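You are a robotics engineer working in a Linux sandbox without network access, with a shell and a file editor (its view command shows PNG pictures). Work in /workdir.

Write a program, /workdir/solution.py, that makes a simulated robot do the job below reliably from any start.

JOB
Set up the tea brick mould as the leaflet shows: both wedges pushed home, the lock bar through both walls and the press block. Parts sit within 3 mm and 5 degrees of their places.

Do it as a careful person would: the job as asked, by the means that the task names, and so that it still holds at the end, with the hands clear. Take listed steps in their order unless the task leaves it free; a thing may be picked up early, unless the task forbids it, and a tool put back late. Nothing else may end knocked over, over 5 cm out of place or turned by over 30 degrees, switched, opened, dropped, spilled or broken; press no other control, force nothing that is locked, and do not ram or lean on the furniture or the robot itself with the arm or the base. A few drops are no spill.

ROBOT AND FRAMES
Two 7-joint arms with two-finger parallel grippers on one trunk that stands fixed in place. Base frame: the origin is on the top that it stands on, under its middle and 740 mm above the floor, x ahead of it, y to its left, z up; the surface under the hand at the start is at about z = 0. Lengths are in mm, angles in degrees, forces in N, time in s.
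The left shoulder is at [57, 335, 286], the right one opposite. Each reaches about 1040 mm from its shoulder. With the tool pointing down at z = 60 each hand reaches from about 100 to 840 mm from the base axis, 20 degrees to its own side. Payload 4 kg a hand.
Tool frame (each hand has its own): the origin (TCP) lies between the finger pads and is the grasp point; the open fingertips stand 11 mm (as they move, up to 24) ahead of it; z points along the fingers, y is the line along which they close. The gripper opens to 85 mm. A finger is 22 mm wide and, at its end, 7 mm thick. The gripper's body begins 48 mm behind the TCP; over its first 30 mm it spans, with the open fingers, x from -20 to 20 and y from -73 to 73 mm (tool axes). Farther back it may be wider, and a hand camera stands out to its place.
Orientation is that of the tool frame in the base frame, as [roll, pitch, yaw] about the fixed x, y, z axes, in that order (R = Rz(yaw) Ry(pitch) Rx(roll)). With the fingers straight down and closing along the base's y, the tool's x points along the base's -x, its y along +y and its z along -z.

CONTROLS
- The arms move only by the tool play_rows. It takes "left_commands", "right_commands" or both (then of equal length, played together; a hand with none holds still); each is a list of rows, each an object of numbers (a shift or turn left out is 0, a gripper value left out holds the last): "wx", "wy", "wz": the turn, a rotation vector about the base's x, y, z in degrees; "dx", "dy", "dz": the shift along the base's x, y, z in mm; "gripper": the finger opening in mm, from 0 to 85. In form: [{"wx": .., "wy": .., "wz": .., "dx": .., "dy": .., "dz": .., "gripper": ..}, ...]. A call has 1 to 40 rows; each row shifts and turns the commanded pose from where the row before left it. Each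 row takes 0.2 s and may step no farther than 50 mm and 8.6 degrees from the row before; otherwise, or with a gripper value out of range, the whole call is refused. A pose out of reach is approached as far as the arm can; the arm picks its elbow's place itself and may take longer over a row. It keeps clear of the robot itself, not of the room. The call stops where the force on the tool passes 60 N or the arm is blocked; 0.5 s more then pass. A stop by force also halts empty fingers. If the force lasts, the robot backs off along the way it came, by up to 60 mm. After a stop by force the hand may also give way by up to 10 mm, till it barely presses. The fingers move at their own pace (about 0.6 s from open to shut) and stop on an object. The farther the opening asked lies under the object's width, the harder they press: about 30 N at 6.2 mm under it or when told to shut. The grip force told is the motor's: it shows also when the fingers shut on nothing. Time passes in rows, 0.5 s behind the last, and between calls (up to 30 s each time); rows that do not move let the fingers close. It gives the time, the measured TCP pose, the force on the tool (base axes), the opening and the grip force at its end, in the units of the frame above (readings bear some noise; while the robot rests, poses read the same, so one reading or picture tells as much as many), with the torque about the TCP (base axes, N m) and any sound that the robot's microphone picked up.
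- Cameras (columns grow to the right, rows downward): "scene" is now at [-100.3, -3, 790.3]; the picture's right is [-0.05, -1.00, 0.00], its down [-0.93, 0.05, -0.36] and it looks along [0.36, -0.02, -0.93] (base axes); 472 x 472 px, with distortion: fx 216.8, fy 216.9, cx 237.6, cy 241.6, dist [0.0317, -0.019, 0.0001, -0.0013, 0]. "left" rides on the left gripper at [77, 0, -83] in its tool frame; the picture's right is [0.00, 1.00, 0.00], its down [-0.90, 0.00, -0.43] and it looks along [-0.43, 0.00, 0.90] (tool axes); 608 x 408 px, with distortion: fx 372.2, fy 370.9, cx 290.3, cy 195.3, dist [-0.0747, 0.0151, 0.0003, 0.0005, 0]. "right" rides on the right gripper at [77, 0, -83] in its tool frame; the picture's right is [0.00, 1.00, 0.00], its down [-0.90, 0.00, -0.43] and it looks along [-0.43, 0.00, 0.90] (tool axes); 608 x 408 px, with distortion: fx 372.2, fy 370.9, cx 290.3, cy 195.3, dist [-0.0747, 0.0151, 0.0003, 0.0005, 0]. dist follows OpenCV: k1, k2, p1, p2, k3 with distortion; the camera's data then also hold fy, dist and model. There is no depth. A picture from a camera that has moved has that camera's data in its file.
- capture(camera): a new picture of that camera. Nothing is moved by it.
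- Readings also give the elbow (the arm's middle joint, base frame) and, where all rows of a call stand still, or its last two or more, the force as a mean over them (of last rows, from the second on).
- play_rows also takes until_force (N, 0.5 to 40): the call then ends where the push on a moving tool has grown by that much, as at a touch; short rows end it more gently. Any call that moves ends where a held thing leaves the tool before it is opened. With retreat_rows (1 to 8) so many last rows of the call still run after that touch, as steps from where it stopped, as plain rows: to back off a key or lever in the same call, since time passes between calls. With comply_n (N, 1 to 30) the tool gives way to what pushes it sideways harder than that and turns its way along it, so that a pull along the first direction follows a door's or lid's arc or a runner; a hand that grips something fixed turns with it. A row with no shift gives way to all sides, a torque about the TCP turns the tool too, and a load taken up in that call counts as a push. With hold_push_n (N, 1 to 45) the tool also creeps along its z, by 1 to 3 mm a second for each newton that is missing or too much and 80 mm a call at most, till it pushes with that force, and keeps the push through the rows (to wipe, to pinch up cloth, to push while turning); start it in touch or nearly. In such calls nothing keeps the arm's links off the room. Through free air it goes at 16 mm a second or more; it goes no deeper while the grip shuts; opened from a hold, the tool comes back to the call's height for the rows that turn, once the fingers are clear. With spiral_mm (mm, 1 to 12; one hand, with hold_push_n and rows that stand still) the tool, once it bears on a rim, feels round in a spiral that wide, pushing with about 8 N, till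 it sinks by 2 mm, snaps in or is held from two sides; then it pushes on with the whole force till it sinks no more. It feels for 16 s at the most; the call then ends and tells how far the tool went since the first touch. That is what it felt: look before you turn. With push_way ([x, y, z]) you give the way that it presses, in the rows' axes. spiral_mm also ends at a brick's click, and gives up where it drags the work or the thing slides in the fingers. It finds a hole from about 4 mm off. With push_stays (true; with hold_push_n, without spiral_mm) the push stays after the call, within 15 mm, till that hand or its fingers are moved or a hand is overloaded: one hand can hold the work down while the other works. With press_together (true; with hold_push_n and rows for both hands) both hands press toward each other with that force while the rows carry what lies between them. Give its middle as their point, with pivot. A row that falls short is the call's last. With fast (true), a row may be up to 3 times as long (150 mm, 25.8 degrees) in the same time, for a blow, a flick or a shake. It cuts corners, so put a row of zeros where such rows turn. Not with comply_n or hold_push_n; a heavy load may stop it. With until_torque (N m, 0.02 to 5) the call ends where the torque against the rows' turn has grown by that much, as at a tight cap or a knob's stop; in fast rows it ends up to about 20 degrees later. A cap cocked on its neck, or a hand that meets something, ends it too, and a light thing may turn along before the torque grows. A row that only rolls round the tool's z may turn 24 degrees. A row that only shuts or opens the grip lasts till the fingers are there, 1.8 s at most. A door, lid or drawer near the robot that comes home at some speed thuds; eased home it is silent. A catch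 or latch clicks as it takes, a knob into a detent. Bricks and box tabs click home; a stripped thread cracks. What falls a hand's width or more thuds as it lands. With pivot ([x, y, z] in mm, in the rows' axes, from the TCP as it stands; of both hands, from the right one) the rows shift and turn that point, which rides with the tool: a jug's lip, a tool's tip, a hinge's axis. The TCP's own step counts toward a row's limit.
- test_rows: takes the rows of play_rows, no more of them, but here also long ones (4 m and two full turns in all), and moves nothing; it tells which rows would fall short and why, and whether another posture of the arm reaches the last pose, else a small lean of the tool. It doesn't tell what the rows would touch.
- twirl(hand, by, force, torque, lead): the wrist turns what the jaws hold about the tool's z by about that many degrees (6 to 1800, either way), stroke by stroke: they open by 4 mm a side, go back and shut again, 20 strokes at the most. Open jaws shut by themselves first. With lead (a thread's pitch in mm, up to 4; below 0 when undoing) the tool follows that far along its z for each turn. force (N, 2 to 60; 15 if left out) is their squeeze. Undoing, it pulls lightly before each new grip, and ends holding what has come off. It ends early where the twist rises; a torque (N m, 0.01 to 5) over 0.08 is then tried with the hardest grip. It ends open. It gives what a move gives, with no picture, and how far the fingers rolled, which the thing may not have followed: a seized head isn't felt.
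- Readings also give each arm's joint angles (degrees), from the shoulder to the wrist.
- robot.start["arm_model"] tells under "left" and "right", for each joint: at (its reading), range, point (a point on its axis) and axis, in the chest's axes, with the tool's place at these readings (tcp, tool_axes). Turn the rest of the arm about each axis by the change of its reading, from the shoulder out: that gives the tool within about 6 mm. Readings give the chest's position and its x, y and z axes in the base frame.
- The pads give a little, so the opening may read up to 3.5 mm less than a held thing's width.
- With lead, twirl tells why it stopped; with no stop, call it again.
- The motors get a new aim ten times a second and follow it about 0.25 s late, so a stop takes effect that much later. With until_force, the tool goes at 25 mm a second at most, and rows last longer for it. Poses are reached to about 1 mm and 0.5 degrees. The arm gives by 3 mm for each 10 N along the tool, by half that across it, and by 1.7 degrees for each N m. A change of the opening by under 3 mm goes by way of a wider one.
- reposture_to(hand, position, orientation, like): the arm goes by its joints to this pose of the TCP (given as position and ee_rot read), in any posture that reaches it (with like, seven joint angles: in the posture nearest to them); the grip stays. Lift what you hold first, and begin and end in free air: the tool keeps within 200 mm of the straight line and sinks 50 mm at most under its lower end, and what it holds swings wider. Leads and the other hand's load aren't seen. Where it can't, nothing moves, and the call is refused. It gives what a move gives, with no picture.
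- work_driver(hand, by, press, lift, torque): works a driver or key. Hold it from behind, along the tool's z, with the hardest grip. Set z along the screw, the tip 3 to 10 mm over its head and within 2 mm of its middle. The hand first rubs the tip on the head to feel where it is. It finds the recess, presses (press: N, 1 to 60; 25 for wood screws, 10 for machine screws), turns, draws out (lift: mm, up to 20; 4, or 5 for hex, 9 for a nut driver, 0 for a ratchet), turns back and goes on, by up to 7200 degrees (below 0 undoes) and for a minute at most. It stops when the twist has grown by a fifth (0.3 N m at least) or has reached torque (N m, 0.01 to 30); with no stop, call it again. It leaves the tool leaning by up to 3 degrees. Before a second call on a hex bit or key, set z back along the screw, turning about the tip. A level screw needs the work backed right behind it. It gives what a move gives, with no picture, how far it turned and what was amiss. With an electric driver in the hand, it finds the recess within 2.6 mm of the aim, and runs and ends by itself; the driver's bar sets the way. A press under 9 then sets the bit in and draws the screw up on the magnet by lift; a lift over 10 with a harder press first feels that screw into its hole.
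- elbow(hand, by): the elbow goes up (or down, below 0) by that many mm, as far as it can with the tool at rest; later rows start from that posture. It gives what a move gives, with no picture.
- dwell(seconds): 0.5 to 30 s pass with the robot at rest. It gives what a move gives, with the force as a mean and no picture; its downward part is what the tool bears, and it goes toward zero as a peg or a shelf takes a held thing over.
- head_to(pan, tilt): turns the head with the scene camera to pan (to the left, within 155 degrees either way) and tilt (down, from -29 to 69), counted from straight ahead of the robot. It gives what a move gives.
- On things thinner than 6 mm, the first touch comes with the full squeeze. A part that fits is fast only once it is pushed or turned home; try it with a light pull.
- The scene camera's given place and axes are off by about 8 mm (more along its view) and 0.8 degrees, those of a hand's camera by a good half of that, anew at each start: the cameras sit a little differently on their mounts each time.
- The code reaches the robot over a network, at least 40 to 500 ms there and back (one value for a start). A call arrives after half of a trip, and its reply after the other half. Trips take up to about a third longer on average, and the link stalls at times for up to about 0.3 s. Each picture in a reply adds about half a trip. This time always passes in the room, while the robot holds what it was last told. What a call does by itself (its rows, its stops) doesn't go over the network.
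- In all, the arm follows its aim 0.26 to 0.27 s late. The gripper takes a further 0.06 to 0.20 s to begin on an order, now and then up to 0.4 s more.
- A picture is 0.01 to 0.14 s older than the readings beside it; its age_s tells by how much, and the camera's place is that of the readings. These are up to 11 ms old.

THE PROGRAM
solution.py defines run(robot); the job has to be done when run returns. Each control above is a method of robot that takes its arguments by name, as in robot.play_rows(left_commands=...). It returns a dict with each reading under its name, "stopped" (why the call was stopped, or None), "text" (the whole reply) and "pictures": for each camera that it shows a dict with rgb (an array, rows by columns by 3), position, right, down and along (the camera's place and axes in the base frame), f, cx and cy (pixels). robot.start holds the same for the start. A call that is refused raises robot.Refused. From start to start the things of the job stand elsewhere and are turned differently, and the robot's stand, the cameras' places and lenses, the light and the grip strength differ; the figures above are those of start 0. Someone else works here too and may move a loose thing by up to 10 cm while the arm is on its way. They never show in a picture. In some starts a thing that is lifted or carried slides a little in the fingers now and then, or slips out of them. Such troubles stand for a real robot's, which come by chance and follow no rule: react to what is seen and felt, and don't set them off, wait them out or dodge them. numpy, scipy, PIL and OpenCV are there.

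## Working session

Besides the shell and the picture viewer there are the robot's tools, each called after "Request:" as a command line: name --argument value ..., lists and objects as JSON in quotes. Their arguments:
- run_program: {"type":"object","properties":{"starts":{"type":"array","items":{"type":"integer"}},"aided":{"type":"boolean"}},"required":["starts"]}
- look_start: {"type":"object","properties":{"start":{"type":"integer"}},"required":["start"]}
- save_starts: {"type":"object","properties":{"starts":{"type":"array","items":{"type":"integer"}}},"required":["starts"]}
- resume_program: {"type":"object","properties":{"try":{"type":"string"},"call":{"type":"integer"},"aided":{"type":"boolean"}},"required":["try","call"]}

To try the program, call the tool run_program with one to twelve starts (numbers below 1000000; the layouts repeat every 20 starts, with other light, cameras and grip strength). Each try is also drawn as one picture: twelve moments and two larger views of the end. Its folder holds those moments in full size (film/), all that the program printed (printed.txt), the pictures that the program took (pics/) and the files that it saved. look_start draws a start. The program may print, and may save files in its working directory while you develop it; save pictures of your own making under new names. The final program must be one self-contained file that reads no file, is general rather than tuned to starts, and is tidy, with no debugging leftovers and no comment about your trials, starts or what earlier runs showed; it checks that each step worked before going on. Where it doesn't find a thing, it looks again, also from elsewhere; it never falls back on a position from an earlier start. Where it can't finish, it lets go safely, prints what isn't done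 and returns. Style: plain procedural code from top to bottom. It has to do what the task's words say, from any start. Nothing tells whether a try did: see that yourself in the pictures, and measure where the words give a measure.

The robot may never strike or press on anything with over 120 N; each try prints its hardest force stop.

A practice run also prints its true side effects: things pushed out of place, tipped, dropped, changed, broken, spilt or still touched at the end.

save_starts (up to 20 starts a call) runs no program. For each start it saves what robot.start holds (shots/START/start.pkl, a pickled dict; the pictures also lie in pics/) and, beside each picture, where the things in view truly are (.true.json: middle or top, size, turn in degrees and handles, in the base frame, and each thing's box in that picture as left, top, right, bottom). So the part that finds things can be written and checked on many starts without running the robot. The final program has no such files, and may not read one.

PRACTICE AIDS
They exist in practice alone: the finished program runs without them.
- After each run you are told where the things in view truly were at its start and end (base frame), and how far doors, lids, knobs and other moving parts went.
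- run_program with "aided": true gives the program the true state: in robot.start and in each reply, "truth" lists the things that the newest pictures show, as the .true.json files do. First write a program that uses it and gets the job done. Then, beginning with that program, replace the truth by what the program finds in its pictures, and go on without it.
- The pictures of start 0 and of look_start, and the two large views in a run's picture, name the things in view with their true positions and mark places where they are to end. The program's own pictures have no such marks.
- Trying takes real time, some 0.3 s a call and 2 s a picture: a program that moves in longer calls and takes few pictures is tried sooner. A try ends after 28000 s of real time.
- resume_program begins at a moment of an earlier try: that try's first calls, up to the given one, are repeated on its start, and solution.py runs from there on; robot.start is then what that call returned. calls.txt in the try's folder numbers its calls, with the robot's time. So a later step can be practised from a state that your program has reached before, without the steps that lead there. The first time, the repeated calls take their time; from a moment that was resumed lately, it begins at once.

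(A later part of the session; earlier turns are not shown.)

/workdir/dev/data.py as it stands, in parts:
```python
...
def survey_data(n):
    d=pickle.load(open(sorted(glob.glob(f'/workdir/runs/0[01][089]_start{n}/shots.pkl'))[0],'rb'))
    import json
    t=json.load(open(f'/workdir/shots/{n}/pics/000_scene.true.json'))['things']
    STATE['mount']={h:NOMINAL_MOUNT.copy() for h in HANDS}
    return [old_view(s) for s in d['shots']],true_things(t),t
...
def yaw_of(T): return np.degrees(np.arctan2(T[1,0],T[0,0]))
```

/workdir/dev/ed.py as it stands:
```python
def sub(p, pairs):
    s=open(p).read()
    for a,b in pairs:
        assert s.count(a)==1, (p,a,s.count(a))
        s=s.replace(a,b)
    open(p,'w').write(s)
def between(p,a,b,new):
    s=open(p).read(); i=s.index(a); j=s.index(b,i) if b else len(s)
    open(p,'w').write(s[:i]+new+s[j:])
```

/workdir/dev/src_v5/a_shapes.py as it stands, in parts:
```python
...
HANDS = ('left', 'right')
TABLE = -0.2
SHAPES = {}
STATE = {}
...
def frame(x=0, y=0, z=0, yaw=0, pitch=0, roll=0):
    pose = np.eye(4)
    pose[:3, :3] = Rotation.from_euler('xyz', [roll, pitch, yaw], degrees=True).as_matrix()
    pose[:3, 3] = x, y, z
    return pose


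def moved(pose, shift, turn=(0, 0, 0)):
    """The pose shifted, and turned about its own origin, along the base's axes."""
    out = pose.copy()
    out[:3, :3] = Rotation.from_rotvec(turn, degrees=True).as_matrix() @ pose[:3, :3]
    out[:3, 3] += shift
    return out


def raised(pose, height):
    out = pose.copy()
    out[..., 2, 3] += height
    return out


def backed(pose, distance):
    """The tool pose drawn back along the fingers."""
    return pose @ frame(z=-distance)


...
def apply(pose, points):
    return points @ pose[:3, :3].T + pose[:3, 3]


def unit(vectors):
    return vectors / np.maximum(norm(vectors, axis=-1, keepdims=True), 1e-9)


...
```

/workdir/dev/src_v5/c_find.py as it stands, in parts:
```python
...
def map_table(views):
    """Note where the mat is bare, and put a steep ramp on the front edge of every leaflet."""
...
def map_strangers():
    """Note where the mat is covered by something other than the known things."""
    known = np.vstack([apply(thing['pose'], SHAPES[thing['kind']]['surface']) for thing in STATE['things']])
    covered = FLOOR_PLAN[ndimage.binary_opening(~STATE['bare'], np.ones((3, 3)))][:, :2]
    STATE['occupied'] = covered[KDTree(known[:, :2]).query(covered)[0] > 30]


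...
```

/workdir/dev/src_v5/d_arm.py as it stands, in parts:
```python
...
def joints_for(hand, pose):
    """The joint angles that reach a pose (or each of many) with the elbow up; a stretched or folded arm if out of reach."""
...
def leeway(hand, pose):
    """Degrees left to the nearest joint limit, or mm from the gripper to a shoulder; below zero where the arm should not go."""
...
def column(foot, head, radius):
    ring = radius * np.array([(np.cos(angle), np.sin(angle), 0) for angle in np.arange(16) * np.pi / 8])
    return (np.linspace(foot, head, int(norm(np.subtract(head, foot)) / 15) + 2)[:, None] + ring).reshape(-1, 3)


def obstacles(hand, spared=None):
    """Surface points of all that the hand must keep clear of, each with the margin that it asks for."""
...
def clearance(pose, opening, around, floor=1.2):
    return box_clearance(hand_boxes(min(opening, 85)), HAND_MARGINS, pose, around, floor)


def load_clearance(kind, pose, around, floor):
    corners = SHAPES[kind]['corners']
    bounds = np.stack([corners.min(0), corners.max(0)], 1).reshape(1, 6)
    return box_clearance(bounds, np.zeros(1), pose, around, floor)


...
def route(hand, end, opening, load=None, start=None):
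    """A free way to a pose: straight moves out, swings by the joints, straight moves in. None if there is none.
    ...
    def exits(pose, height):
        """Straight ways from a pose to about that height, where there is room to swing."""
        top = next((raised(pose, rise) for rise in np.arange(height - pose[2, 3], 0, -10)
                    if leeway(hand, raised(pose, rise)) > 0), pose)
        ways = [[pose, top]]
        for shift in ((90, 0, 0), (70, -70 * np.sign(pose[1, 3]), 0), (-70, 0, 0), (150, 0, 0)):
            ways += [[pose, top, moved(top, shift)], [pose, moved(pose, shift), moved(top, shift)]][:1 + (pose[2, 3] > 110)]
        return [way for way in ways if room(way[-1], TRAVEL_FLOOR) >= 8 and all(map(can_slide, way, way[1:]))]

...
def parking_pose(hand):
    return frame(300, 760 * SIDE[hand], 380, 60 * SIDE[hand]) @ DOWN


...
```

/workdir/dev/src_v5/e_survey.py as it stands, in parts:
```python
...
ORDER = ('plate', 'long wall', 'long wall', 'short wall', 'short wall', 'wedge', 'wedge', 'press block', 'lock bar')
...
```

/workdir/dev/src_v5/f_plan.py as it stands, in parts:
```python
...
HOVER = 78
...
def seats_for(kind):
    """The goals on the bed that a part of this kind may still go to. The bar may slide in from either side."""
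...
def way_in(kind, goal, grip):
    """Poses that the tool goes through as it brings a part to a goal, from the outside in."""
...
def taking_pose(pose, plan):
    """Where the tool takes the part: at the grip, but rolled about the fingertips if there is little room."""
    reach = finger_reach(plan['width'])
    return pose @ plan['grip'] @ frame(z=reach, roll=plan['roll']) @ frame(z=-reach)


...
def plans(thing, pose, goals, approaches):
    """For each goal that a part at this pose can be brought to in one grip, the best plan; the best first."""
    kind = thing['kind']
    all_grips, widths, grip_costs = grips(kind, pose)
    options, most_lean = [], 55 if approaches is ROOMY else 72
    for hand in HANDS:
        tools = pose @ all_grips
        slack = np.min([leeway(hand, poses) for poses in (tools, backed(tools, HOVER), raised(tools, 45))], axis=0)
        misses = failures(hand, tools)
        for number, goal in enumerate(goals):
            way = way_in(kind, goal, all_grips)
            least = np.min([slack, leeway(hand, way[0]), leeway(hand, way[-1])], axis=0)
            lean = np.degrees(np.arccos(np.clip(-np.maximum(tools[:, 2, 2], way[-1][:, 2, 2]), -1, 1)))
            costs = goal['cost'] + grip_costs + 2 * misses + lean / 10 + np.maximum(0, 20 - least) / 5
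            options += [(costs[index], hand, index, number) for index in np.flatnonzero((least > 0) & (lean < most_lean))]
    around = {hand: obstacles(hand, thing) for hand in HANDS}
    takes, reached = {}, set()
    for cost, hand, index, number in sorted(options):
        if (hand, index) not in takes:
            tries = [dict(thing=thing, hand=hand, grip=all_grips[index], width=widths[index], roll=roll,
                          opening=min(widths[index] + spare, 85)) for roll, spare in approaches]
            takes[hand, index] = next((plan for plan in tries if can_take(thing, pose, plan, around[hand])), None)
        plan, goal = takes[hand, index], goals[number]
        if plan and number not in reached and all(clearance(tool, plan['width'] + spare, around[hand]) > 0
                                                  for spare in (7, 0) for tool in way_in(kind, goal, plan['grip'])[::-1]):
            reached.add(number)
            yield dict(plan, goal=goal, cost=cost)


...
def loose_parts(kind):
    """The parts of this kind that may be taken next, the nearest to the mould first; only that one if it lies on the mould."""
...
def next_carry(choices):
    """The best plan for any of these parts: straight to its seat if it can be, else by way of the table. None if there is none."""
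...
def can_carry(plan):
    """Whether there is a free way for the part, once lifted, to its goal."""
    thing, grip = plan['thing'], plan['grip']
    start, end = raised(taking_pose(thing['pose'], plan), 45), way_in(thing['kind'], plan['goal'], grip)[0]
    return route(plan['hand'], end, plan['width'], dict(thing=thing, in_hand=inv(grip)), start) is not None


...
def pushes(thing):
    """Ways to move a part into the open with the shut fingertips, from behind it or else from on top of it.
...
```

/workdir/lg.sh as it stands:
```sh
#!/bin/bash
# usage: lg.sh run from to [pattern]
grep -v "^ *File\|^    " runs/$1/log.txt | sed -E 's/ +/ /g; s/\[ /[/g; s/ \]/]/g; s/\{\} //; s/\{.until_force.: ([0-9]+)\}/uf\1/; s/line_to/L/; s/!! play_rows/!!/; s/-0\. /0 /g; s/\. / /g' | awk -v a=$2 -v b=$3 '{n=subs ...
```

```bash
cd /workdir && cat dev/data.py | head -60; ls shots | sort -n | tr '\n' ' '; python - <<'E'
import pickle
F=pickle.load(open('/workdir/dev/survey_fit.pkl','rb')); print(sorted(F))
E
W=200 ./lg.sh 029_start94 34 50
```

```text
import glob,pickle,sys,time
import numpy as np
np.set_printoptions(precision=2,suppress=True,linewidth=170)
for f in sorted(glob.glob('/workdir/src/*.py')): exec(compile(open(f).read(),f,'exec'))
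build_shapes(); STATE.update(failed={h:[] for h in HANDS},dropped=set(),load={})
NAMES={'iron mould bed':('bed',0),'brass pattern plate':('plate',0),'long mould wall':('long wall',0),'short mould wall':('short wall',90),'dark wedge':('wedge',0),'press block':('press block',0),'steel lock bar':('lock bar',90)}
def true_things(truth):
    return [dict(kind=NAMES[t['name']][0],pose=frame(t['centre'][0],t['centre'][1],TABLE,t['yaw']+NAMES[t['name']][1])) for t in truth if t['name'] in NAMES]
def old_view(s):
    T=np.eye(4); T[:3,3],T[:3,:3]=s['pose']
    v=make_view(s['pic'],s['hand'],T,s['opening']); v['rgb']=s['pic']['rgb']; return v
def survey_data(n):
    d=pickle.load(open(sorted(glob.glob(f'/workdir/runs/0[01][089]_start{n}/shots.pkl'))[0],'rb'))
    import json
    t=json.load(open(f'/workdir/shots/{n}/pics/000_scene.true.json'))['things']
    STATE['mount']={h:NOMINAL_MOUNT.copy() for h in HANDS}
    return [old_view(s) for s in d['shots']],true_things(t),t
def draw(view,things,k=2,flip=True):
    im=cv2.resize(np.clip(view['image'],0,255).astype(np.uint8)[:,:,::-1],None,fx=k,fy=k,interpolation=cv2.INTER_CUBIC)
    for t in things:
        w,px,ac=visible_edges(view,t,things)
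        for q in px: cv2.circle(im,tuple(np.round((q*k+(k-1)/2)*16).astype(int)),12,(0,0,255),-1,cv2.LINE_AA,4)
    return im[::-1,::-1] if flip else im
def yaw_of(T): return np.degrees(np.arctan2(T[1,0],T[0,0]))
0 1 2 3 4 5 6 7 8 9 10 11 12 13 14 15 16 17 18 19 [0, 1, 2, 3, 4, 5, 6, 7, 8, 9, 10, 11, 12, 13, 14, 15, 16, 17, 18, 19]
[34 137s] fit_either_way plate 0.90 [318 53.1 -0.2 0 0 168.2]
[35 140s] L (5,) uf6 err [-0.4 0.1 0.1 0 0.2 0.] F [0.4, -0.4, -0.5] op 68.2
[36 143s] L (5,) uf6 err [0 -0.4 -0.2 0 -0.3 0.] F [0.5, 0.2, 0.1] op 68.2
[37 144s] L (5,) uf6 err [0.3 -0.7 2.7 0.2 -0.5 0.] F [0.8, -1.1, 4.7] op 69.1
[38 146s] set_fingers 0.0 -> 0.1 grip 33.0 F [0.0, 0.1, 0.0]
[38 146s] pick SETBACK the fingers did not close on the plate
[39 148s] set_fingers 7.1 -> 8.1 grip 0.0 F [-0.6, -0.2, 0.0]
[40 152s] L (5,) uf12 err [-0.3 -1.7 0.4 0 0 0.] F [0.2, 0.2, -0.7] op 8.1
[41 155s] L () err [0.9 -0.2 -0.2 0 0 0.] F [-0.3, -0.5, -0.1] op 8.1
[42 157s] set_fingers 85.0 -> 85.1 grip 0.0 F [0.3, 0.4, -0.3]
[43 163s] travel left [286.1 450 415.7 180 -20 0.] dq 2
[45 170s] travel left [286.1 150 415.7 180 -20 0.] dq 1
[47 176s] travel left [300 760 380 180 0 60.] dq 2
[48 180s] travel right [286.1 -450 415.7 180 -20 0.] dq 3
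[50 186s] travel right [286.1 -150 415.7 180 -20 0.] dq 0
```

```bash
cd /workdir && export OMP_NUM_THREADS=1 OPENBLAS_NUM_THREADS=1 && grep -A11 "first_look\|look_again" runs/029_start94/log.txt | grep "plate\|look" | cut -c1-200; python - <<'E'
import json
import numpy as np
exec(open('/workdir/dev/data.py').read())
rows=[]
for n in range(20):
    t=json.load(open(f'/workdir/shots/{n}/pics/000_scene.true.json'))['things']
    F=pickle.load(open('dev/survey_fit.pkl','rb'))
    th=F[n][1]
    gaps=[]
    for i,a in enumerate(th):
        pa=apply(a['pose'],SHAPES[a['kind']]['surface'])[:,:2]
        g=min(KDTree(apply(b['pose'],SHAPES[b['kind']]['surface'])[:,:2]).query(pa)[0].min() for b in th if b is not a)
        gaps.append(g)
    lf=[x for x in t if x['name']=='brick mould leaflet']
    print(n,' '.join(f"{a['kind'][:2]}({a['pose'][0,3]:.0f},{a['pose'][1,3]:.0f},{yaw_of(a['pose']):.0f})" for a in th),'gaps',np.round(sorted(gaps)[:4]),'bed',round(gaps[0]),'leaflet',lf and lf[0]['centre'][:2])
E
```

```text
[31 107s] first_look 
      plate [317.8  52.9  -0.2  -0.    0.  168.2] 0.85
[31 107s] next_carry ==== plate left grip [ -0.    0.   24.8 180.   -0.    0. ] roll 0 op 68 cost 0.3 seat 0
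[64 242s] look_again 
      plate [340.7 106.   -0.2  -0.    0.  164.5] 0.73
[64 242s] next_carry ==== plate right grip [ -0.    0.   24.8 180.    0.  180. ] roll 0 op 68 cost 0.3 seat 0
0 be(194,90,112) pl(262,268,53) lo(364,216,-86) sh(455,310,31) we(410,252,59) lo(329,-112,-96) sh(386,-220,-97) we(87,-236,-134) pr(147,-75,-179) lo(350,43,-68) gaps [22. 22. 23. 33.] bed 33 leaflet [544.0, 60.0]
1 be(311,29,-93) pl(136,92,-2) lo(419,245,-91) sh(178,307,153) we(200,209,-137) lo(358,-226,-90) sh(289,-139,-160) we(196,-103,-26) pr(138,-200,16) lo(429,8,93) gaps [38. 38. 41. 41.] bed 38 leaflet [555.0, -46.0]
2 be(330,-112,107) pl(138,71,-93) lo(357,72,-72) sh(433,133,16) we(280,30,127) lo(410,-328,-91) sh(267,-445,-138) we(204,-328,54) pr(55,-175,31) lo(452,-19,86) gaps [18. 18. 44. 47.] bed 18 leaflet [598.0, -72.0]
3 be(214,427,-77) pl(133,651,40) lo(350,634,-98) sh(422,506,-20) we(274,605,166) lo(283,189,-62) sh(163,559,161) we(430,445,-177) pr(126,139,-33) lo(352,423,102) gaps [34. 34. 34. 36.] bed 34 leaflet []
4 be(271,20,179) pl(101,115,-120) lo(382,208,-98) sh(315,276,-39) we(428,38,99) lo(371,-163,-112) sh(95,-19,-109) we(285,-144,146) pr(194,-261,-82) lo(475,-251,-111) gaps [38. 38. 53. 53.] bed 58 leaflet [580.0, 55.0]
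5 be(314,-122,-89) pl(278,145,-149) lo(453,68,-95) sh(330,42,35) we(125,-12,66) lo(432,-323,-66) sh(179,-210,43) we(217,-6,-161) pr(297,-370,-152) lo(431,-106,75) gaps [26. 26. 31. 39.] bed 26 leaflet [598.0, -107.0]
6 be(253,-97,9) pl(228,81,166) lo(408,163,-64) sh(212,240,-173) we(325,229,-89) lo(415,-238,-121) sh(324,-359,-179) we(96,-236,-172) pr(290,-289,7) lo(416,-82,-104) gaps [31. 31. 38. 40.] bed 50 leaflet [595.0, 45.0]
7 be(266,76,-94) pl(15,127,134) lo(284,272,-65) sh(346,215,93) we(142,32,-32) lo(275,-126,-84) sh(382,-78,-99) we(188,-159,-156) pr(84,-211,-98) lo(377,66,-85) gaps [23. 23. 27. 27.] bed 27 leaflet [544.0, 60.0]
8 be(199,-42,-19) pl(197,184,-138) lo(362,132,-61) sh(289,262,-164) we(384,-37,-7) lo(366,-154,-103) sh(396,-260,172) we(171,-316,38) pr(256,-229,-78) lo(519,172,-74) gaps [32. 32. 39. 39.] bed 39 leaflet [568.0, -145.0]
9 be(330,9,-174) pl(295,237,56) lo(411,198,-80) sh(187,158,-65) we(356,333,62) lo(395,-160,-76) sh(414,-295,-151) we(233,-260,19) pr(153,30,56) lo(293,-162,19) gaps [27. 27. 40. 43.] bed 40 leaflet [575.0, 37.0]
10 be(219,123,85) pl(50,192,46) lo(351,334,-87) sh(304,309,105) we(440,100,-137) lo(337,-149,-93) sh(173,-225,-180) we(85,62,-16) pr(116,-124,-98) lo(276,-44,-178) gaps [29. 29. 37. 37.] bed 37 leaflet [592.0, 165.0]
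11 be(300,-30,-10) pl(135,48,-23) lo(419,183,-67) sh(324,109,-108) we(312,351,-32) lo(323,-215,-91) sh(450,-294,166) we(396,-166,57) pr(237,-201,104) lo(448,-102,-80) gaps [38. 38. 39. 39.] bed 39 leaflet [581.0, -6.0]
12 be(273,11,-89) pl(238,197,-107) lo(392,218,-118) sh(231,360,152) we(432,-2,38) lo(427,-237,-113) sh(119,50,22) we(109,-199,155) pr(113,-78,30) lo(315,-168,83) gaps [30. 30. 41. 52.] bed 30 leaflet [594.0, 10.0]
13 be(316,-17,-94) pl(161,42,-102) lo(370,259,-90) sh(435,145,-144) we(313,222,-176) lo(390,-192,-83) sh(153,-103,17) we(336,-196,-26) pr(245,-296,-93) lo(436,11,82) gaps [21. 21. 25. 29.] bed 21 leaflet [565.0, -113.0]
14 be(298,-104,-82) pl(318,53,-12) lo(415,92,-77) sh(463,-20,-64) we(327,235,83) lo(454,-295,-75) sh(223,-267,132) we(366,-308,-87) pr(110,-185,-60) lo(204,199,-133) gaps [26. 26. 29. 29.] bed 29 leaflet [600.0, -119.0]
15 be(278,-22,-96) pl(166,233,122) lo(342,152,-99) sh(266,214,-127) we(322,256,-104) lo(347,-278,-93) sh(399,-336,-134) we(290,-345,-146) pr(272,-218,-67) lo(117,-46,-94) gaps [21. 21. 25. 25.] bed 29 leaflet [538.0, -47.0]
16 be(301,-14,-92) pl(250,133,-18) lo(455,157,-87) sh(112,-44,168) we(159,250,-73) lo(399,-285,-87) sh(434,-65,160) we(151,-172,-147) pr(201,-323,15) lo(268,-231,171) gaps [23. 23. 33. 56.] bed 23 leaflet [600.0, -53.0]
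17 be(184,7,-168) pl(310,160,78) lo(422,224,-90) sh(442,334,-157) we(182,197,-54) lo(384,-180,-84) sh(111,-209,-72) we(156,-315,106) pr(248,-182,9) lo(374,-55,-157) gaps [28. 28. 39. 39.] bed 39 leaflet [561.0, -72.0]
18 be(273,47,-173) pl(249,261,-175) lo(392,206,-93) sh(76,107,-55) we(327,330,-26) lo(273,-126,-66) sh(167,-180,-89) we(370,-102,108) pr(81,-241,-178) lo(243,190,-5) gaps [32. 32. 34. 34.] bed 35 leaflet [544.0, 65.0]
19 be(202,-32,151) pl(137,239,165) lo(344,143,-87) sh(334,348,-135) we(138,147,-37) lo(385,-159,-95) sh(270,-337,-57) we(554,-162,-174) pr(196,-223,101) lo(298,153,88) gaps [29. 29. 47. 47.] bed 51 leaflet [487.0, 142.0]
```

```bash
cd /workdir && cat > dev/t9.py <<'E'
# planner on made-up layouts: t9.py FROM TO
exec(open('/workdir/dev/data.py').read())
F=pickle.load(open('dev/survey_fit.pkl','rb'))
_M={}
def flat(t): return apply(t['pose'],SHAPES[t['kind']]['surface'])[:,:2]
def layout(seed):
    rng=np.random.default_rng(seed); n=seed%20
    if n not in _M:
        views,_,t=survey_data(n); STATE['mount'],things=F[n]
        map_table(views); STATE['things']=things; map_strangers()
        _M[n]=STATE['bare'],STATE['leaflets'],STATE['occupied'],things[0]['pose'][1,3]
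    STATE['bare'],STATE['leaflets'],STATE['occupied'],y0=_M[n]
    y0=400 if y0>300 else 0
    posts=np.vstack([column((0,0,0),(0,0,0),50),column((60,330,0),(60,330,0),46),column((60,-330,0),(60,-330,0),46)])[:,:2]
    fixed=KDTree(np.vstack([posts,STATE['leaflets'][STATE['leaflets'][:,2]<5,:2]]))
    occ=KDTree(STATE['occupied'])
    while True:
        things=[]; by=y0+rng.uniform(-125,125)
        for kind,side in (('bed',0),('long wall',1),('long wall',-1),('plate',1),('press block',-1),('short wall',1),('short wall',-1),('wedge',1),('wedge',-1),('lock bar',0)):
            for _ in range(400):
                yaw=rng.uniform(-180,180)
                if kind=='bed':
                    x,y=rng.uniform(180,335),by
                    if rng.random()<0.6: yaw=rng.choice([90,-90,-90,0,180])+rng.normal(0,12)
                elif kind=='long wall': x,y,yaw=rng.uniform(275,460),by+side*rng.uniform(130,280),rng.uniform(-120,-60)
                else: x,y=rng.uniform(20,540),by+(side*rng.uniform(-60,370) if side else rng.uniform(-250,250))
                t=dict(kind=kind,pose=frame(x,y,TABLE,yaw),facing=0); p=flat(t)
                if norm([x-60,abs(y)-330])<150 and kind!='bed' or norm([x,y])<95 or x<130 and abs(y)>260 and abs(y)<600: continue
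                if fixed.query(p)[0].min()<(35 if kind!='bed' else 45) or occ.query(p)[0].min()<15: continue
                if kind!='bed' and norm(things[0]['pose'][:2,3]-(x,y))>390: continue
                if all(norm(o['pose'][:2,3]-(x,y))>60 and KDTree(flat(o)).query(p)[0].min()>19 for o in things): things.append(t); break
            else: break
        if len(things)==10: break
    things[0]['parts']=[]; STATE['things']=things; STATE['failed']={h:[] for h in HANDS}
    return things
def simulate(things):
    line=''
    for kind in ORDER:
        line+=' '+kind[:2]+':'
        for _ in range(10):
            p=next_carry(loose_parts(kind))
            if not p: break
            STATE['failed'][p['hand']].append(p['thing']['pose']@p['grip'])
            if not can_carry(p): line+='x'; continue
            x=p['thing']; a=taking_pose(x['pose'],p)
            if route(p['hand'],backed(a,HOVER),p['opening'],None,parking_pose(p['hand'])) is None: line+='X'; continue
            STATE['failed'][p['hand']].pop()
            line+=f"{p['hand'][0]}{p['cost']:.0f}"+(f"R{p['roll']}" if p['roll'] else '')
            x['pose']=p['goal']['pose']
            if 'seat' in p['goal']: x['seat']=p['goal']['seat']; things[0]['parts'].append(x); break
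            line+='>'
        if len(things[0]['parts'])<sum(1 for _ in line.split()):
            x=loose_parts(kind)[0]; push=next(pushes(x),None)
            line+='NONE' +('(push)' if push else ''); g=seats_for(kind)[0]; x.update(pose=g['pose'],seat=g['seat']); things[0]['parts'].append(x)
    p2=None
    return line
if __name__=='__main__':
  for seed in range(int(sys.argv[1]),int(sys.argv[2])):
    t0=time.time(); things=layout(seed); b=things[0]['pose']
    line=simulate(things)
    print(seed,round(time.time()-t0),f"bed({b[0,3]:.0f},{b[1,3]:.0f},{yaw_of(b):.0f})",line,flush=True)
E
export OMP_NUM_THREADS=1 OPENBLAS_NUM_THREADS=1; (timeout 560 python dev/t9.py 0 60 > /tmp/t9a.txt 2>&1 &) ; timeout 560 python dev/t9.py 60 120 > /tmp/t9b.txt 2>&1; cat /tmp/t9a.txt /tmp/t9b.txt
```

```text
0 15 bed(186,34,94)  pl:l5 lo:r-1 lo:r0 sh:r-0 sh:l-0 we:l1 we:r1 pr:l-1 lo:r2
1 13 bed(202,3,162)  pl:r2 lo:l-1 lo:l-1 sh:l-1 sh:r-0 we:l1 we:l1 pr:l-1 lo:l2
2 16 bed(306,-60,-76)  pl:r0 lo:l-1 lo:l-1 sh:l-1 sh:l-1 we:l1 we:r12 pr:l0 lo:r2
3 9 bed(304,296,87)  pl:l5 lo:r-1 lo:l-0 sh:r-1 sh:l1 we:r1 we:l3 pr:r-1 lo:l2
4 14 bed(331,111,-90)  pl:l5>r0 lo:l-1 lo:r2 sh:l-1 sh:l-1 we:l1 we:r1 pr:l-1 lo:r2
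5 12 bed(260,76,-179)  pl:r3 lo:r-1 lo:l-1 sh:l-1 sh:l-1 we:l1 we:l2 pr:l0 lo:l2
6 11 bed(237,10,-92)  pl:r0 lo:l-1 lo:l-0 sh:l-1 sh:r-0 we:l1 we:l1 pr:l-1 lo:l2
7 11 bed(300,31,78)  pl:l0 lo:r-1 lo:l-1 sh:l-1 sh:r1 we:l1 we:l3 pr:l0 lo:r2
8 13 bed(229,-43,175)  pl:r0 lo:l-1 lo:l-1 sh:r-1 sh:l0 we:l1 we:l1 pr:r-1 lo:l2
9 13 bed(273,93,-77)  pl:r4 lo:l-1 lo:l-1 sh:l-1 sh:r2 we:l1 we:r1 pr:l-1 lo:r2
10 25 bed(308,114,-178)  pl:r4>r0 lo:l-1 lo:r-0 sh:r-1 sh:l-1 we:l1 we:r0>r1 pr:l-1 lo:l2
11 13 bed(273,-93,-96)  pl:r0 lo:r-1 lo:r-1 sh:l-1 sh:l-1 we:l1 we:r4 pr:r-1 lo:l2
12 11 bed(209,-62,-104)  pl:l0 lo:l-1 lo:r-1 sh:l-1 sh:l-1 we:l1 we:l2 pr:r-1 lo:l2
13 13 bed(306,91,95)  pl:l0 lo:l-1 lo:r-0 sh:r-1 sh:l-1 we:l1 we:l1 pr:l-1 lo:l2
14 12 bed(289,83,-50)  pl:l0 lo:l-1 lo:l-1 sh:r-1 sh:r-0 we:l1 we:r1 pr:l-1 lo:l2
15 12 bed(233,48,-96)  pl:r3 lo:l-1 lo:r-1 sh:r-1 sh:r-1 we:r1 we:l4 pr:l-1 lo:r2
16 19 bed(195,17,85)  pl:r0 lo:l-1 lo:l-1 sh:l-1 sh:l-1R-10 we:l1 we:l1 pr:l-1 lo:l3
17 11 bed(266,86,90)  pl:r0 lo:l-1 lo:l-1 sh:r-1 sh:l-1 we:l1 we:r1 pr:r-1 lo:l2
18 19 bed(224,-25,-169)  pl:r5>l0 lo:l-1 lo:r-1 sh:l-1 sh:r-1 we:l1 we:l1 pr:l-1 lo:r2
19 13 bed(222,-20,-107)  pl:r2 lo:l-1 lo:l-1 sh:l-1 sh:r-1 we:r1 we:r1 pr:l-1 lo:l2
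20 13 bed(199,-55,-96)  pl:r0 lo:l-1 lo:r-1 sh:l-1 sh:l-1 we:r1 we:l1 pr:r2 lo:l2
21 12 bed(290,70,-100)  pl:l0 lo:l-1 lo:r1 sh:l-1 sh:l1 we:l1 we:r2 pr:l-1 lo:r2
22 11 bed(194,-33,-108)  pl:r2 lo:l-1 lo:l-1 sh:l-1 sh:l-1 we:l1 we:r1 pr:l-0 lo:l2
23 9 bed(244,448,-4)  pl:l3 lo:l1 lo:l1 sh:l1 sh:l4 we:l1 we:r2 pr:l2 lo:l3
24 26 bed(269,-42,-93)  pl:NONE(push) lo:r-1 lo:r-1 sh:l-1 sh:l-1 we:l1 we:r1 pr:r-1 lo:l2
25 11 bed(214,-85,101)  pl:l0 lo:l-1 lo:r-1 sh:r-1 sh:r1 we:l1 we:l1 pr:l-1 lo:r3
26 11 bed(190,-2,-96)  pl:r0 lo:l-1 lo:l-1 sh:r-1 sh:l-1 we:l1 we:l3 pr:l-1 lo:l2
27 10 bed(199,49,-92)  pl:l0 lo:r-1 lo:r0 sh:l-1 sh:r1 we:r1 we:l1 pr:l-1 lo:r2
28 13 bed(299,88,101)  pl:l3 lo:l-1 lo:l-1 sh:l-1 sh:r-1 we:l1 we:r2 pr:l0 lo:l2
29 14 bed(260,-112,-93)  pl:r2 lo:l-1 lo:l-0 sh:r-1 sh:r6 we:l1 we:l2 pr:l-1 lo:l2
30 11 bed(194,-66,-62)  pl:l0 lo:l-1 lo:r-1 sh:l-1 sh:r-1 we:l1 we:r4 pr:l-1 lo:l2
31 10 bed(284,101,-87)  pl:l0 lo:l-1 lo:l1 sh:l-1 sh:r-0 we:l1 we:r1 pr:l-1 lo:l2
32 14 bed(238,-85,-22)  pl:l0 lo:r-1 lo:l-1 sh:r-1 sh:r2 we:l1 we:r3 pr:l-1 lo:l2
33 14 bed(321,-14,-78)  pl:r0 lo:l-1 lo:l-1 sh:l-1 sh:r1 we:r1 we:r1 pr:r-0 lo:r2
34 14 bed(218,-124,134)  pl:r4 lo:l-1 lo:r-1 sh:l-1 sh:l-1 we:r1 we:r6 pr:l-0 lo:l2
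35 12 bed(180,-41,-97)  pl:l0 lo:l-1 lo:l-1 sh:l-1 sh:r-1 we:r1 we:r1 pr:l-0 lo:r2
36 26 bed(319,-80,-178)  pl:l0 lo:l-1 lo:r-1 sh:l-1 sh:l0>l-1 we:l1 we:r1 pr:r1 lo:l2
37 12 bed(250,51,-65)  pl:r1 lo:r-1 lo:l-1 sh:l-1 sh:r-1 we:l1 we:l1 pr:l-1 lo:l2
38 11 bed(292,-4,-90)  pl:l0 lo:l-1 lo:r-1 sh:r-1 sh:l-1 we:l1 we:l1 pr:l2 lo:l2
39 14 bed(201,0,4)  pl:r0 lo:l-1 lo:r-1 sh:r-1 sh:l-0 we:r1 we:l1 pr:r1 lo:l2
60 14 bed(265,-44,131)  pl:r3 lo:l-1 lo:r-1 sh:l-1 sh:r1 we:l1 we:r1 pr:l-1 lo:l2
61 12 bed(284,-31,98)  pl:r0 lo:l-1 lo:l-1 sh:l-1 sh:l0 we:l1 we:r1 pr:l-1 lo:r2
62 14 bed(301,27,87)  pl:l1 lo:l-1 lo:l-1 sh:l-1 sh:r-1 we:l1 we:l1 pr:r-1 lo:r2
63 36 bed(210,415,-77)  pl:l2>r3 lo:r1 lo:l4 sh:l3 sh:l4 we:l13R5 we:l-1>l3 pr:r1 lo:r2>l4
64 11 bed(190,111,-75)  pl:r0 lo:r-1 lo:r-1 sh:l-1 sh:l5 we:l1 we:l4 pr:r-1 lo:r2
65 13 bed(238,-113,161)  pl:r2 lo:l-1 lo:l0 sh:r-1 sh:r6 we:r1 we:l3 pr:l-1 lo:l2
66 12 bed(191,106,69)  pl:r0 lo:r-1 lo:r-0 sh:l-0 sh:r1 we:l1 we:r2 pr:r-1 lo:l2
67 16 bed(260,-21,10)  pl:r1 lo:l-1 lo:l-1 sh:l-1 sh:l1 we:l1 we:r8 pr:l-1 lo:l2
68 11 bed(284,-4,125)  pl:r0 lo:l-1 lo:l-1 sh:l-1 sh:r2 we:l1 we:r2 pr:l-1 lo:l2
69 11 bed(314,20,10)  pl:r0 lo:l-1 lo:l-1 sh:l-1 sh:l-1 we:r1 we:r2 pr:l-1 lo:l2
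70 10 bed(230,-30,81)  pl:l0 lo:l-1 lo:l-1 sh:r-1 sh:l-1 we:r1 we:r1 pr:l1 lo:r2
71 14 bed(298,-62,10)  pl:l0 lo:r-1 lo:l-1 sh:l-1 sh:l-1 we:r1 we:r11 pr:l-0 lo:l2
72 10 bed(216,84,-101)  pl:l1 lo:l-1 lo:r-1 sh:l-1 sh:r0 we:l1 we:l4 pr:l-1 lo:l2
73 11 bed(222,-2,-71)  pl:r3 lo:r-1 lo:l-1 sh:r-1 sh:l-1 we:l1 we:l1 pr:r-1 lo:l2
74 11 bed(285,99,7)  pl:r0 lo:l-1 lo:l-1 sh:r-1 sh:l-1 we:l1 we:l2 pr:l-1 lo:r4
75 51 bed(283,-72,-125)  pl:l0 lo:l-1 lo:l-0 sh:l-1 sh:r-1 we:l1 we:xxxxxxxxxxNONE(push) pr:l1 lo:r2
76 15 bed(286,77,175)  pl:r3>r0 lo:l-1 lo:r-1 sh:l-1 sh:l-1 we:l1 we:l1 pr:l-1 lo:l2
77 12 bed(218,71,178)  pl:r0 lo:r-1 lo:r-1 sh:l-1 sh:r2 we:r1 we:l1 pr:r0 lo:l2
78 13 bed(260,-20,149)  pl:r0 lo:l-1 lo:r-1 sh:r-1 sh:l0 we:l1 we:l1 pr:l-0 lo:r2
79 19 bed(238,105,97)  pl:l3 lo:r-1 lo:r-1 sh:l-1 sh:r-1 we:l1 we:l11 pr:l-1 lo:r3R5
80 11 bed(186,59,-59)  pl:r0 lo:l-1 lo:l-1 sh:l-1 sh:r-1 we:l1 we:l1 pr:l-1 lo:l2
81 11 bed(321,-16,-104)  pl:r0 lo:l-1 lo:l-1 sh:l-1 sh:l1 we:r1 we:r1 pr:l-1 lo:l2
82 15 bed(214,124,128)  pl:r7 lo:r-1 lo:l-0 sh:r-1 sh:l-1 we:r1 we:l3 pr:r-1 lo:r2
83 20 bed(278,354,-76)  pl:l7 lo:r1 lo:l2 sh:l4 sh:r0>r-1 we:l1 we:l9 pr:r-0 lo:l3
84 13 bed(296,58,144)  pl:r0 lo:l-1 lo:l-1 sh:r-1 sh:l-1 we:l1 we:r1 pr:l-1 lo:l3
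85 14 bed(252,-114,95)  pl:r1 lo:l-1 lo:l-1 sh:l-1 sh:r3R5 we:r1 we:l1 pr:l-1 lo:l2
86 13 bed(275,29,96)  pl:l2 lo:l-1 lo:r-1 sh:l-1 sh:l1 we:r1 we:l1 pr:l-1 lo:l2
87 12 bed(207,18,-97)  pl:r2 lo:l-1 lo:l-1 sh:r-1 sh:l1 we:l1 we:l1 pr:l-1 lo:l2
88 16 bed(287,-73,73)  pl:r0 lo:l-1 lo:l-0 sh:r-1 sh:l2R10 we:l1 we:l1 pr:l-1 lo:r2
89 23 bed(293,19,4)  pl:r0 lo:l-1 lo:l-1 sh:l0R-5 sh:r1R10 we:l1 we:r1 pr:l-1 lo:r2
90 12 bed(260,-32,-90)  pl:r0 lo:l-1 lo:l-1 sh:r-1 sh:l-1 we:l1 we:r1 pr:r1 lo:l2
91 58 bed(307,-54,-93)  pl:NONE(push) lo:l-1 lo:r-1 sh:r-1 sh:l-1 we:l1 we:r1 pr:l-0 lo:r2
92 14 bed(234,25,13)  pl:l0 lo:l-1 lo:r-1 sh:l-1 sh:l-1 we:l1 we:r1 pr:l-0 lo:l2
```

```bash
cd /workdir && export OMP_NUM_THREADS=1 OPENBLAS_NUM_THREADS=1; (timeout 3000 python dev/t9.py 120 330 > /tmp/t9a.txt 2>&1 &) ; cat > /tmp/q.py <<'E'
__name__='x'
exec(open('/workdir/dev/t9.py').read())
def six(T): return np.r_[T[:3, 3], Rotation.from_matrix(T[:3, :3]).as_euler('xyz', degrees=True)].round(0)
_cc=can_carry
def can_carry(p):
    r=_cc(p)
    if not r:
        s=raised(taking_pose(p['thing']['pose'],p),45); e=way_in(p['thing']['kind'],p['goal'],p['grip'])[0]
        print(p['hand'],round(p['cost'],1),six(s),joints_for(p['hand'],s).round(),six(e),joints_for(p['hand'],e).round(), leeway(p['hand'],s).round(), leeway(p['hand'],e).round())
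    return r
th=layout(75)
for t in th: print(t['kind'],six(t['pose']))
print(simulate(th))
E
python /tmp/q.py
```

```text
bed [ 283.  -72.   -0.    0.    0. -125.]
long wall [277. 120.  -0.   0.   0. -71.]
long wall [ 301. -350.   -0.    0.    0.  -60.]
plate [ 202.   53.   -0.    0.    0. -107.]
press block [ 249. -429.   -0.    0.    0.  100.]
short wall [378. 196.  -0.   0.   0. -51.]
short wall [ 449. -425.   -0.    0.    0.   82.]
wedge [382. 264.  -0.   0.   0.  73.]
wedge [ 499. -293.   -0.    0.    0.  -98.]
lock bar [126.  37.  -0.   0.   0.  87.]
right 8.9 [ 516. -296.   86.  180.   30.   -8.] [ 1. 55.  0. 68. -5. 87. -8.] [ 340. -111.  137.  180.   30.  -35.] [ 18.  32.   0. 107. -27.  63. -36.] 25.0 49.0
right 10.9 [ 516. -296.   86.  180.   30.   -8.] [ 1. 55.  0. 68. -5. 87. -8.] [ 340. -111.  137.  180.   30.  -35.] [ 18.  32.   0. 107. -27.  63. -36.] 25.0 49.0
right 12.9 [ 516. -296.   86.  180.   30.   -8.] [ 1. 55.  0. 68. -5. 87. -8.] [ 340. -111.  137.  180.   30.  -35.] [ 18.  32.   0. 107. -27.  63. -36.] 25.0 49.0
right 14.9 [ 516. -296.   86.  180.   30.   -8.] [ 1. 55.  0. 68. -5. 87. -8.] [ 340. -111.  137.  180.   30.  -35.] [ 18.  32.   0. 107. -27.  63. -36.] 25.0 49.0
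right 16.9 [ 516. -296.   86.  180.   30.   -8.] [ 1. 55.  0. 68. -5. 87. -8.] [ 340. -111.  137.  180.   30.  -35.] [ 18.  32.   0. 107. -27.  63. -36.] 25.0 49.0
right 18.9 [ 516. -296.   86.  180.   30.   -8.] [ 1. 55.  0. 68. -5. 87. -8.] [ 340. -111.  137.  180.   30.  -35.] [ 18.  32.   0. 107. -27.  63. -36.] 25.0 49.0
right 20.9 [ 516. -296.   86.  180.   30.   -8.] [ 1. 55.  0. 68. -5. 87. -8.] [ 340. -111.  137.  180.   30.  -35.] [ 18.  32.   0. 107. -27.  63. -36.] 25.0 49.0
right 22.9 [ 516. -296.   86.  180.   30.   -8.] [ 1. 55.  0. 68. -5. 87. -8.] [ 340. -111.  137.  180.   30.  -35.] [ 18.  32.   0. 107. -27.  63. -36.] 25.0 49.0
right 24.9 [ 516. -296.   86.  180.   30.   -8.] [ 1. 55.  0. 68. -5. 87. -8.] [ 340. -111.  137.  180.   30.  -35.] [ 18.  32.   0. 107. -27.  63. -36.] 25.0 49.0
right 26.9 [ 516. -296.   86.  180.   30.   -8.] [ 1. 55.  0. 68. -5. 87. -8.] [ 340. -111.  137.  180.   30.  -35.] [ 18.  32.   0. 107. -27.  63. -36.] 25.0 49.0
 pl:l0 lo:l-1 lo:l-0 sh:l-1 sh:r-1 we:l1 we:xxxxxxxxxxNONE(push) pr:l1 lo:r2
```

```bash
cd /workdir && export OMP_NUM_THREADS=1 OPENBLAS_NUM_THREADS=1; cat > /tmp/q.py <<'E'
__name__='x'
exec(open('/workdir/dev/t9.py').read())
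def six(T): return np.r_[T[:3, 3], Rotation.from_matrix(T[:3, :3]).as_euler('xyz', degrees=True)].round(0)
_cc=can_carry
def can_carry(p):
    r=_cc(p)
    if not r:
        s=raised(taking_pose(p['thing']['pose'],p),45); e=way_in(p['thing']['kind'],p['goal'],p['grip'])[0]
        ar=obstacles(p['hand'],p['thing'])
        for nm,q in (('s',s),('e',e)):
            for dz in (0,30,60,100,150,200,300):
                print(nm,dz,[ (round(clearance(moved(q,(dx,0,dz)),p['width'],ar,-50),1), round(load_clearance('wedge',moved(q,(dx,0,dz))@inv(p['grip']),ar,-50),1), int(leeway(p['hand'],moved(q,(dx,0,dz))))) for dx in (0,-70,90)])
        L=STATE['leaflets']; print(L[L[:,2]<1][:,:2].tolist())
        sys.exit()
    return r
th=layout(75)
print(simulate(th))
E
python /tmp/q.py | sed 's/np.float64//g'
```

```text
s 0 [((0.8), (20.6), 25), ((-3.5), (24.7), 35), ((30.0), (30.0), 6)]
s 30 [((0.6), (16.5), 21), ((1.2), (30.0), 31), ((30.0), (30.0), 3)]
s 60 [((-7.0), (16.5), 18), ((1.8), (30.0), 27), ((30.0), (30.0), 0)]
s 100 [((-7.0), (18.5), 13), ((3.9), (30.0), 22), ((30.0), (30.0), -7)]
s 150 [((3.0), (28.0), 5), ((15.4), (30.0), 15), ((29.8), (29.2), -18)]
s 200 [((30.0), (30.0), -1), ((30.0), (30.0), 7), ((15.6), (17.9), -28)]
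s 300 [((30.0), (30.0), -21), ((30.0), (30.0), -9), ((30.0), (30.0), -34)]
e 0 [((30.0), (13.0), 49), ((30.0), (18.1), 45), ((-9.0), (30.0), 39)]
e 30 [((30.0), (30.0), 44), ((30.0), (30.0), 49), ((-9.0), (30.0), 35)]
e 60 [((30.0), (30.0), 40), ((30.0), (30.0), 45), ((-9.0), (30.0), 31)]
e 100 [((30.0), (30.0), 34), ((30.0), (30.0), 38), ((8.3), (30.0), 26)]
e 150 [((30.0), (30.0), 26), ((30.0), (30.0), 30), ((30.0), (30.0), 19)]
e 200 [((30.0), (30.0), 18), ((30.0), (30.0), 22), ((30.0), (30.0), 11)]
e 300 [((30.0), (30.0), 2), ((30.0), (30.0), 5), ((30.0), (30.0), -5)]
[[392.5, -900.0], [392.5, -890.0], [392.5, -880.0], [392.5, -870.0], [392.5, -860.0], [392.5, -850.0], [392.5, -840.0], [392.5, -830.0], [392.5, -820.0], [392.5, -810.0], [392.5, -800.0], [392.5, -790.0], [392.5, -780.0], [392.5, -770.0], [392.5, -760.0], [392.5, -750.0], [392.5, -740.0], [392.5, -730.0], [392.5, -720.0], [392.5, -710.0], [392.5, -700.0], [392.5, -690.0], [392.5, -680.0], [392.5, -670.0], [392.5, -660.0], [392.5, -650.0], [392.5, -640.0], [392.5, -630.0], [392.5, -620.0], [392.5, -610.0], [392.5, -600.0], [392.5, -590.0], [392.5, -580.0], [392.5, -570.0], [392.5, -560.0], [392.5, -550.0], [397.5, -540.0], [437.5, -250.0], [437.5, -240.0], [437.5, -230.0], [437.5, -220.0], [437.5, -210.0], [437.5, -200.0], [437.5, -190.0], [437.5, -180.0], [437.5, -170.0], [437.5, -160.0], [437.5, -150.0], [437.5, -140.0], [437.5, -130.0], [437.5, -120.0], [437.5, -110.0], [442.5, -100.0], [442.5, -90.0], [442.5, -80.0], [442.5, -70.0], [442.5, -60.0], [442.5, -50.0], [442.5, -40.0], [442.5, -30.0], [442.5, -20.0], [442.5, -10.0], [442.5, 0.0], [442.5, 10.0], [447.5, 20.0], [447.5, 30.0], [447.5, 40.0], [447.5, 50.0], [447.5, 60.0], [447.5, 70.0], [447.5, 80.0], [447.5, 90.0], [447.5, 100.0], [447.5, 110.0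], [447.5, 120.0], [447.5, 130.0], [452.5, 140.0], [452.5, 150.0], [452.5, 160.0], [297.5, 765.0], [297.5, 775.0], [297.5, 785.0], [297.5, 795.0], [297.5, 805.0], [297.5, 815.0], [297.5, 825.0], [297.5, 835.0], [297.5, 845.0], [297.5, 855.0], [297.5, 865.0]]
```

```bash
cd /workdir && export OMP_NUM_THREADS=1 OPENBLAS_NUM_THREADS=1; python - <<'E'
exec(open('dev/ed.py').read())
sub('src/d_arm.py',[("(-70, 0, 0), (150, 0, 0)):","(-70, 0, 0), (150, 0, 0), (0, 70, 0), (0, -70, 0)):")])
sub('src/f_plan.py',[("""            options += [(costs[index], hand, index, number) for index in np.flatnonzero((least > 0) & (lean < most_lean))]
""","""            possible = np.flatnonzero((least > 0) & (lean < most_lean) & (misses < 4))
            options += [(costs[index], hand, index, number) for index in possible]
""")])
E
python dev/t9.py 75 76; python dev/t9.py 40 60; cat /tmp/t9a.txt | grep -c .; grep "x\|X\|NONE\|Error" /tmp/t9a.txt
```

```text
75 45 bed(283,-72,-125)  pl:l0 lo:l-1 lo:l-0 sh:l-1 sh:r-1 we:l1 we:XXXXr0>l1 pr:l1 lo:r2
40 20 bed(232,57,-9)  pl:r0 lo:r-1 lo:l-1 sh:l-1 sh:l1 we:l1 we:l11 pr:l-1 lo:l2
41 17 bed(200,114,96)  pl:Xr0 lo:r-1 lo:r1 sh:l-1 sh:l3 we:r1 we:r3 pr:l-0 lo:l2
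42 34 bed(313,68,-22)  pl:l2 lo:l-1 lo:l-1 sh:l-1 sh:r1 we:l1 we:r7 pr:l-1 lo:l2
43 33 bed(215,438,31)  pl:l4 lo:l1 lo:l1 sh:l4 sh:r5 we:l6 we:r-0>r3 pr:l1 lo:r4
44 18 bed(243,-94,-87)  pl:r1 lo:l-1 lo:r-1 sh:l-1 sh:l-1 we:l1 we:l2 pr:l-0 lo:l2
45 11 bed(298,18,10)  pl:r2 lo:l-1 lo:l-1 sh:l-1 sh:r1 we:l1 we:r1 pr:l-0 lo:l2
46 14 bed(222,101,-152)  pl:l2 lo:l-1 lo:r-0 sh:r-1 sh:l2 we:l1 we:r3 pr:l-1 lo:l2
47 15 bed(252,60,80)  pl:r2 lo:l-1 lo:l-1 sh:l-1 sh:r1 we:r1 we:l4 pr:l-1 lo:l2
48 22 bed(260,-28,34)  pl:l0 lo:l-1 lo:l-1 sh:l-1 sh:r1 we:r1 we:l1 pr:l0 lo:l2
49 15 bed(241,-34,34)  pl:l0 lo:r-1 lo:l-1 sh:l-1 sh:r-1 we:r1 we:r3 pr:l-1 lo:l2
50 16 bed(265,72,120)  pl:l2 lo:l-1 lo:l-1 sh:r-1 sh:l1 we:l1 we:r2 pr:l-1 lo:l2
51 15 bed(220,111,167)  pl:l3 lo:l-1 lo:l-0 sh:l-1 sh:r-1 we:l1 we:r2 pr:l-0 lo:l2
52 22 bed(261,29,-82)  pl:l0 lo:r-1 lo:r0 sh:l-1 sh:l-1 we:l1 we:l2 pr:l-1 lo:l2
53 16 bed(231,-122,79)  pl:l0 lo:l-1 lo:r-1 sh:r-1 sh:l1 we:l1 we:r1 pr:r0 lo:l2
54 31 bed(192,-69,16)  pl:NONE(push) lo:l-1 lo:l-0 sh:r-1 sh:l-1 we:l2 we:r3 pr:l-1 lo:r2
55 14 bed(214,83,-89)  pl:r3 lo:l-1 lo:r-1 sh:l-1 sh:l1 we:l1 we:l3 pr:l-1 lo:r2
56 16 bed(332,57,-174)  pl:r0 lo:r-1 lo:l-1 sh:r-1 sh:r-1 we:l1 we:l1 pr:l-1 lo:l2
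57 39 bed(310,46,-86)  pl:r0 lo:l-1 lo:l-1 sh:r-1 sh:r-1 we:l1 we:l0>l1 pr:l-1 lo:r2
58 12 bed(218,-48,-3)  pl:r0 lo:r-1 lo:l-0 sh:l-1 sh:l-0 we:l1 we:r1 pr:r-1 lo:r2
59 21 bed(198,22,-97)  pl:r2 lo:r-1 lo:l-1 sh:l-1 sh:r-1 we:l1 we:r1 pr:l-1 lo:r3
34
149 30 bed(214,-104,-86)  pl:l0 lo:l-1 lo:r0 sh:l-1 sh:r0 we:r1 we:l2 pr:l2 lo:NONE(push)
```

```bash
cd /workdir && export OMP_NUM_THREADS=1 OPENBLAS_NUM_THREADS=1; python - <<'E'
exec(open('dev/ed.py').read())
between('src/f_plan.py','def can_carry(plan):','def ways_out','''def can_carry(plan):
    """Whether there are free ways for the hand to the part, and for the part, once lifted, to its goal."""
    hand, thing, grip = plan['hand'], plan['thing'], plan['grip']
    tool, end = taking_pose(thing['pose'], plan), way_in(thing['kind'], plan['goal'], grip)[0]
    return bool(route(hand, backed(tool, HOVER), plan['opening'], start=parking_pose(hand))
                and route(hand, end, plan['width'], dict(thing=thing, in_hand=inv(grip)), raised(tool, 45)))


''')
between('dev/t9.py','def simulate','if __name__','''def simulate(things):
    line=''
    for step,kind in enumerate(ORDER):
        line+=' '+kind[:2]+':'
        for _ in range(20):
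            ch=loose_parts(kind); p=next_carry(ch)
            if not p:
                push=next(pushes(ch[0]),None)
                if not push or line.split()[-1].count('P')>5: break
                STATE['failed'][push[0]].append(push[1])
                if not route(push[0],backed(push[1],HOVER),7,start=parking_pose(push[0])): line+='Px'; continue
                ch[0]['pose']=moved(ch[0]['pose'],push[2]-5*unit(push[2])); line+=f"P{norm(push[2]):.0f}{'d' if push[3] else ''},"; continue
            STATE['failed'][p['hand']].append(p['thing']['pose']@p['grip'])
            if not can_carry(p): line+='x'; continue
            x=p['thing']
            STATE['failed'][p['hand']].pop()
            line+=f"{p['hand'][0]}{p['cost']:.0f}"+(f"R{p['roll']}" if p['roll'] else '')
            x['pose']=p['goal']['pose']
            if 'seat' in p['goal']: x['seat']=p['goal']['seat']; things[0]['parts'].append(x); break
            line+='>'
        if len(things[0]['parts'])<=step:
            x=loose_parts(kind)[0]
            line+='NONE'; g=seats_for(kind)[0]; x.update(pose=g['pose'],seat=g['seat']); things[0]['parts'].append(x)
    return line
''')
E
for s in 24 91 54 149; do python dev/t9.py $s $((s+1)); done;  grep "x\|X\|NONE\|Error" /tmp/t9a.txt; grep -c . /tmp/t9a.txt
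```

```text
24 42 bed(269,-42,-93)  pl:P25d,l5>l0 lo:r-1 lo:r-1 sh:l-1 sh:l-1 we:l1 we:r1 pr:r-1 lo:l2
91 60 bed(307,-54,-93)  pl:P25d,l2 lo:l-1 lo:r-1 sh:r-1 sh:l-1 we:l1 we:r1 pr:l-0 lo:r2
54 46 bed(192,-69,16)  pl:P25d,r5 lo:l-1 lo:l-0 sh:r-1 sh:l-1 we:l2 we:r3 pr:l-1 lo:r2
149 72 bed(214,-104,-86)  pl:l0 lo:l-1 lo:r0 sh:l-1 sh:r0 we:r1 we:l2 pr:l2 lo:P25d,P25d,l7
149 30 bed(214,-104,-86)  pl:l0 lo:l-1 lo:r0 sh:l-1 sh:r0 we:r1 we:l2 pr:l2 lo:NONE(push)
159 28 bed(236,77,-179)  pl:r2 lo:l-1 lo:r-0 sh:r-1 sh:l-1 we:l1 we:r1 pr:l-1 lo:NONE(push)
47
```

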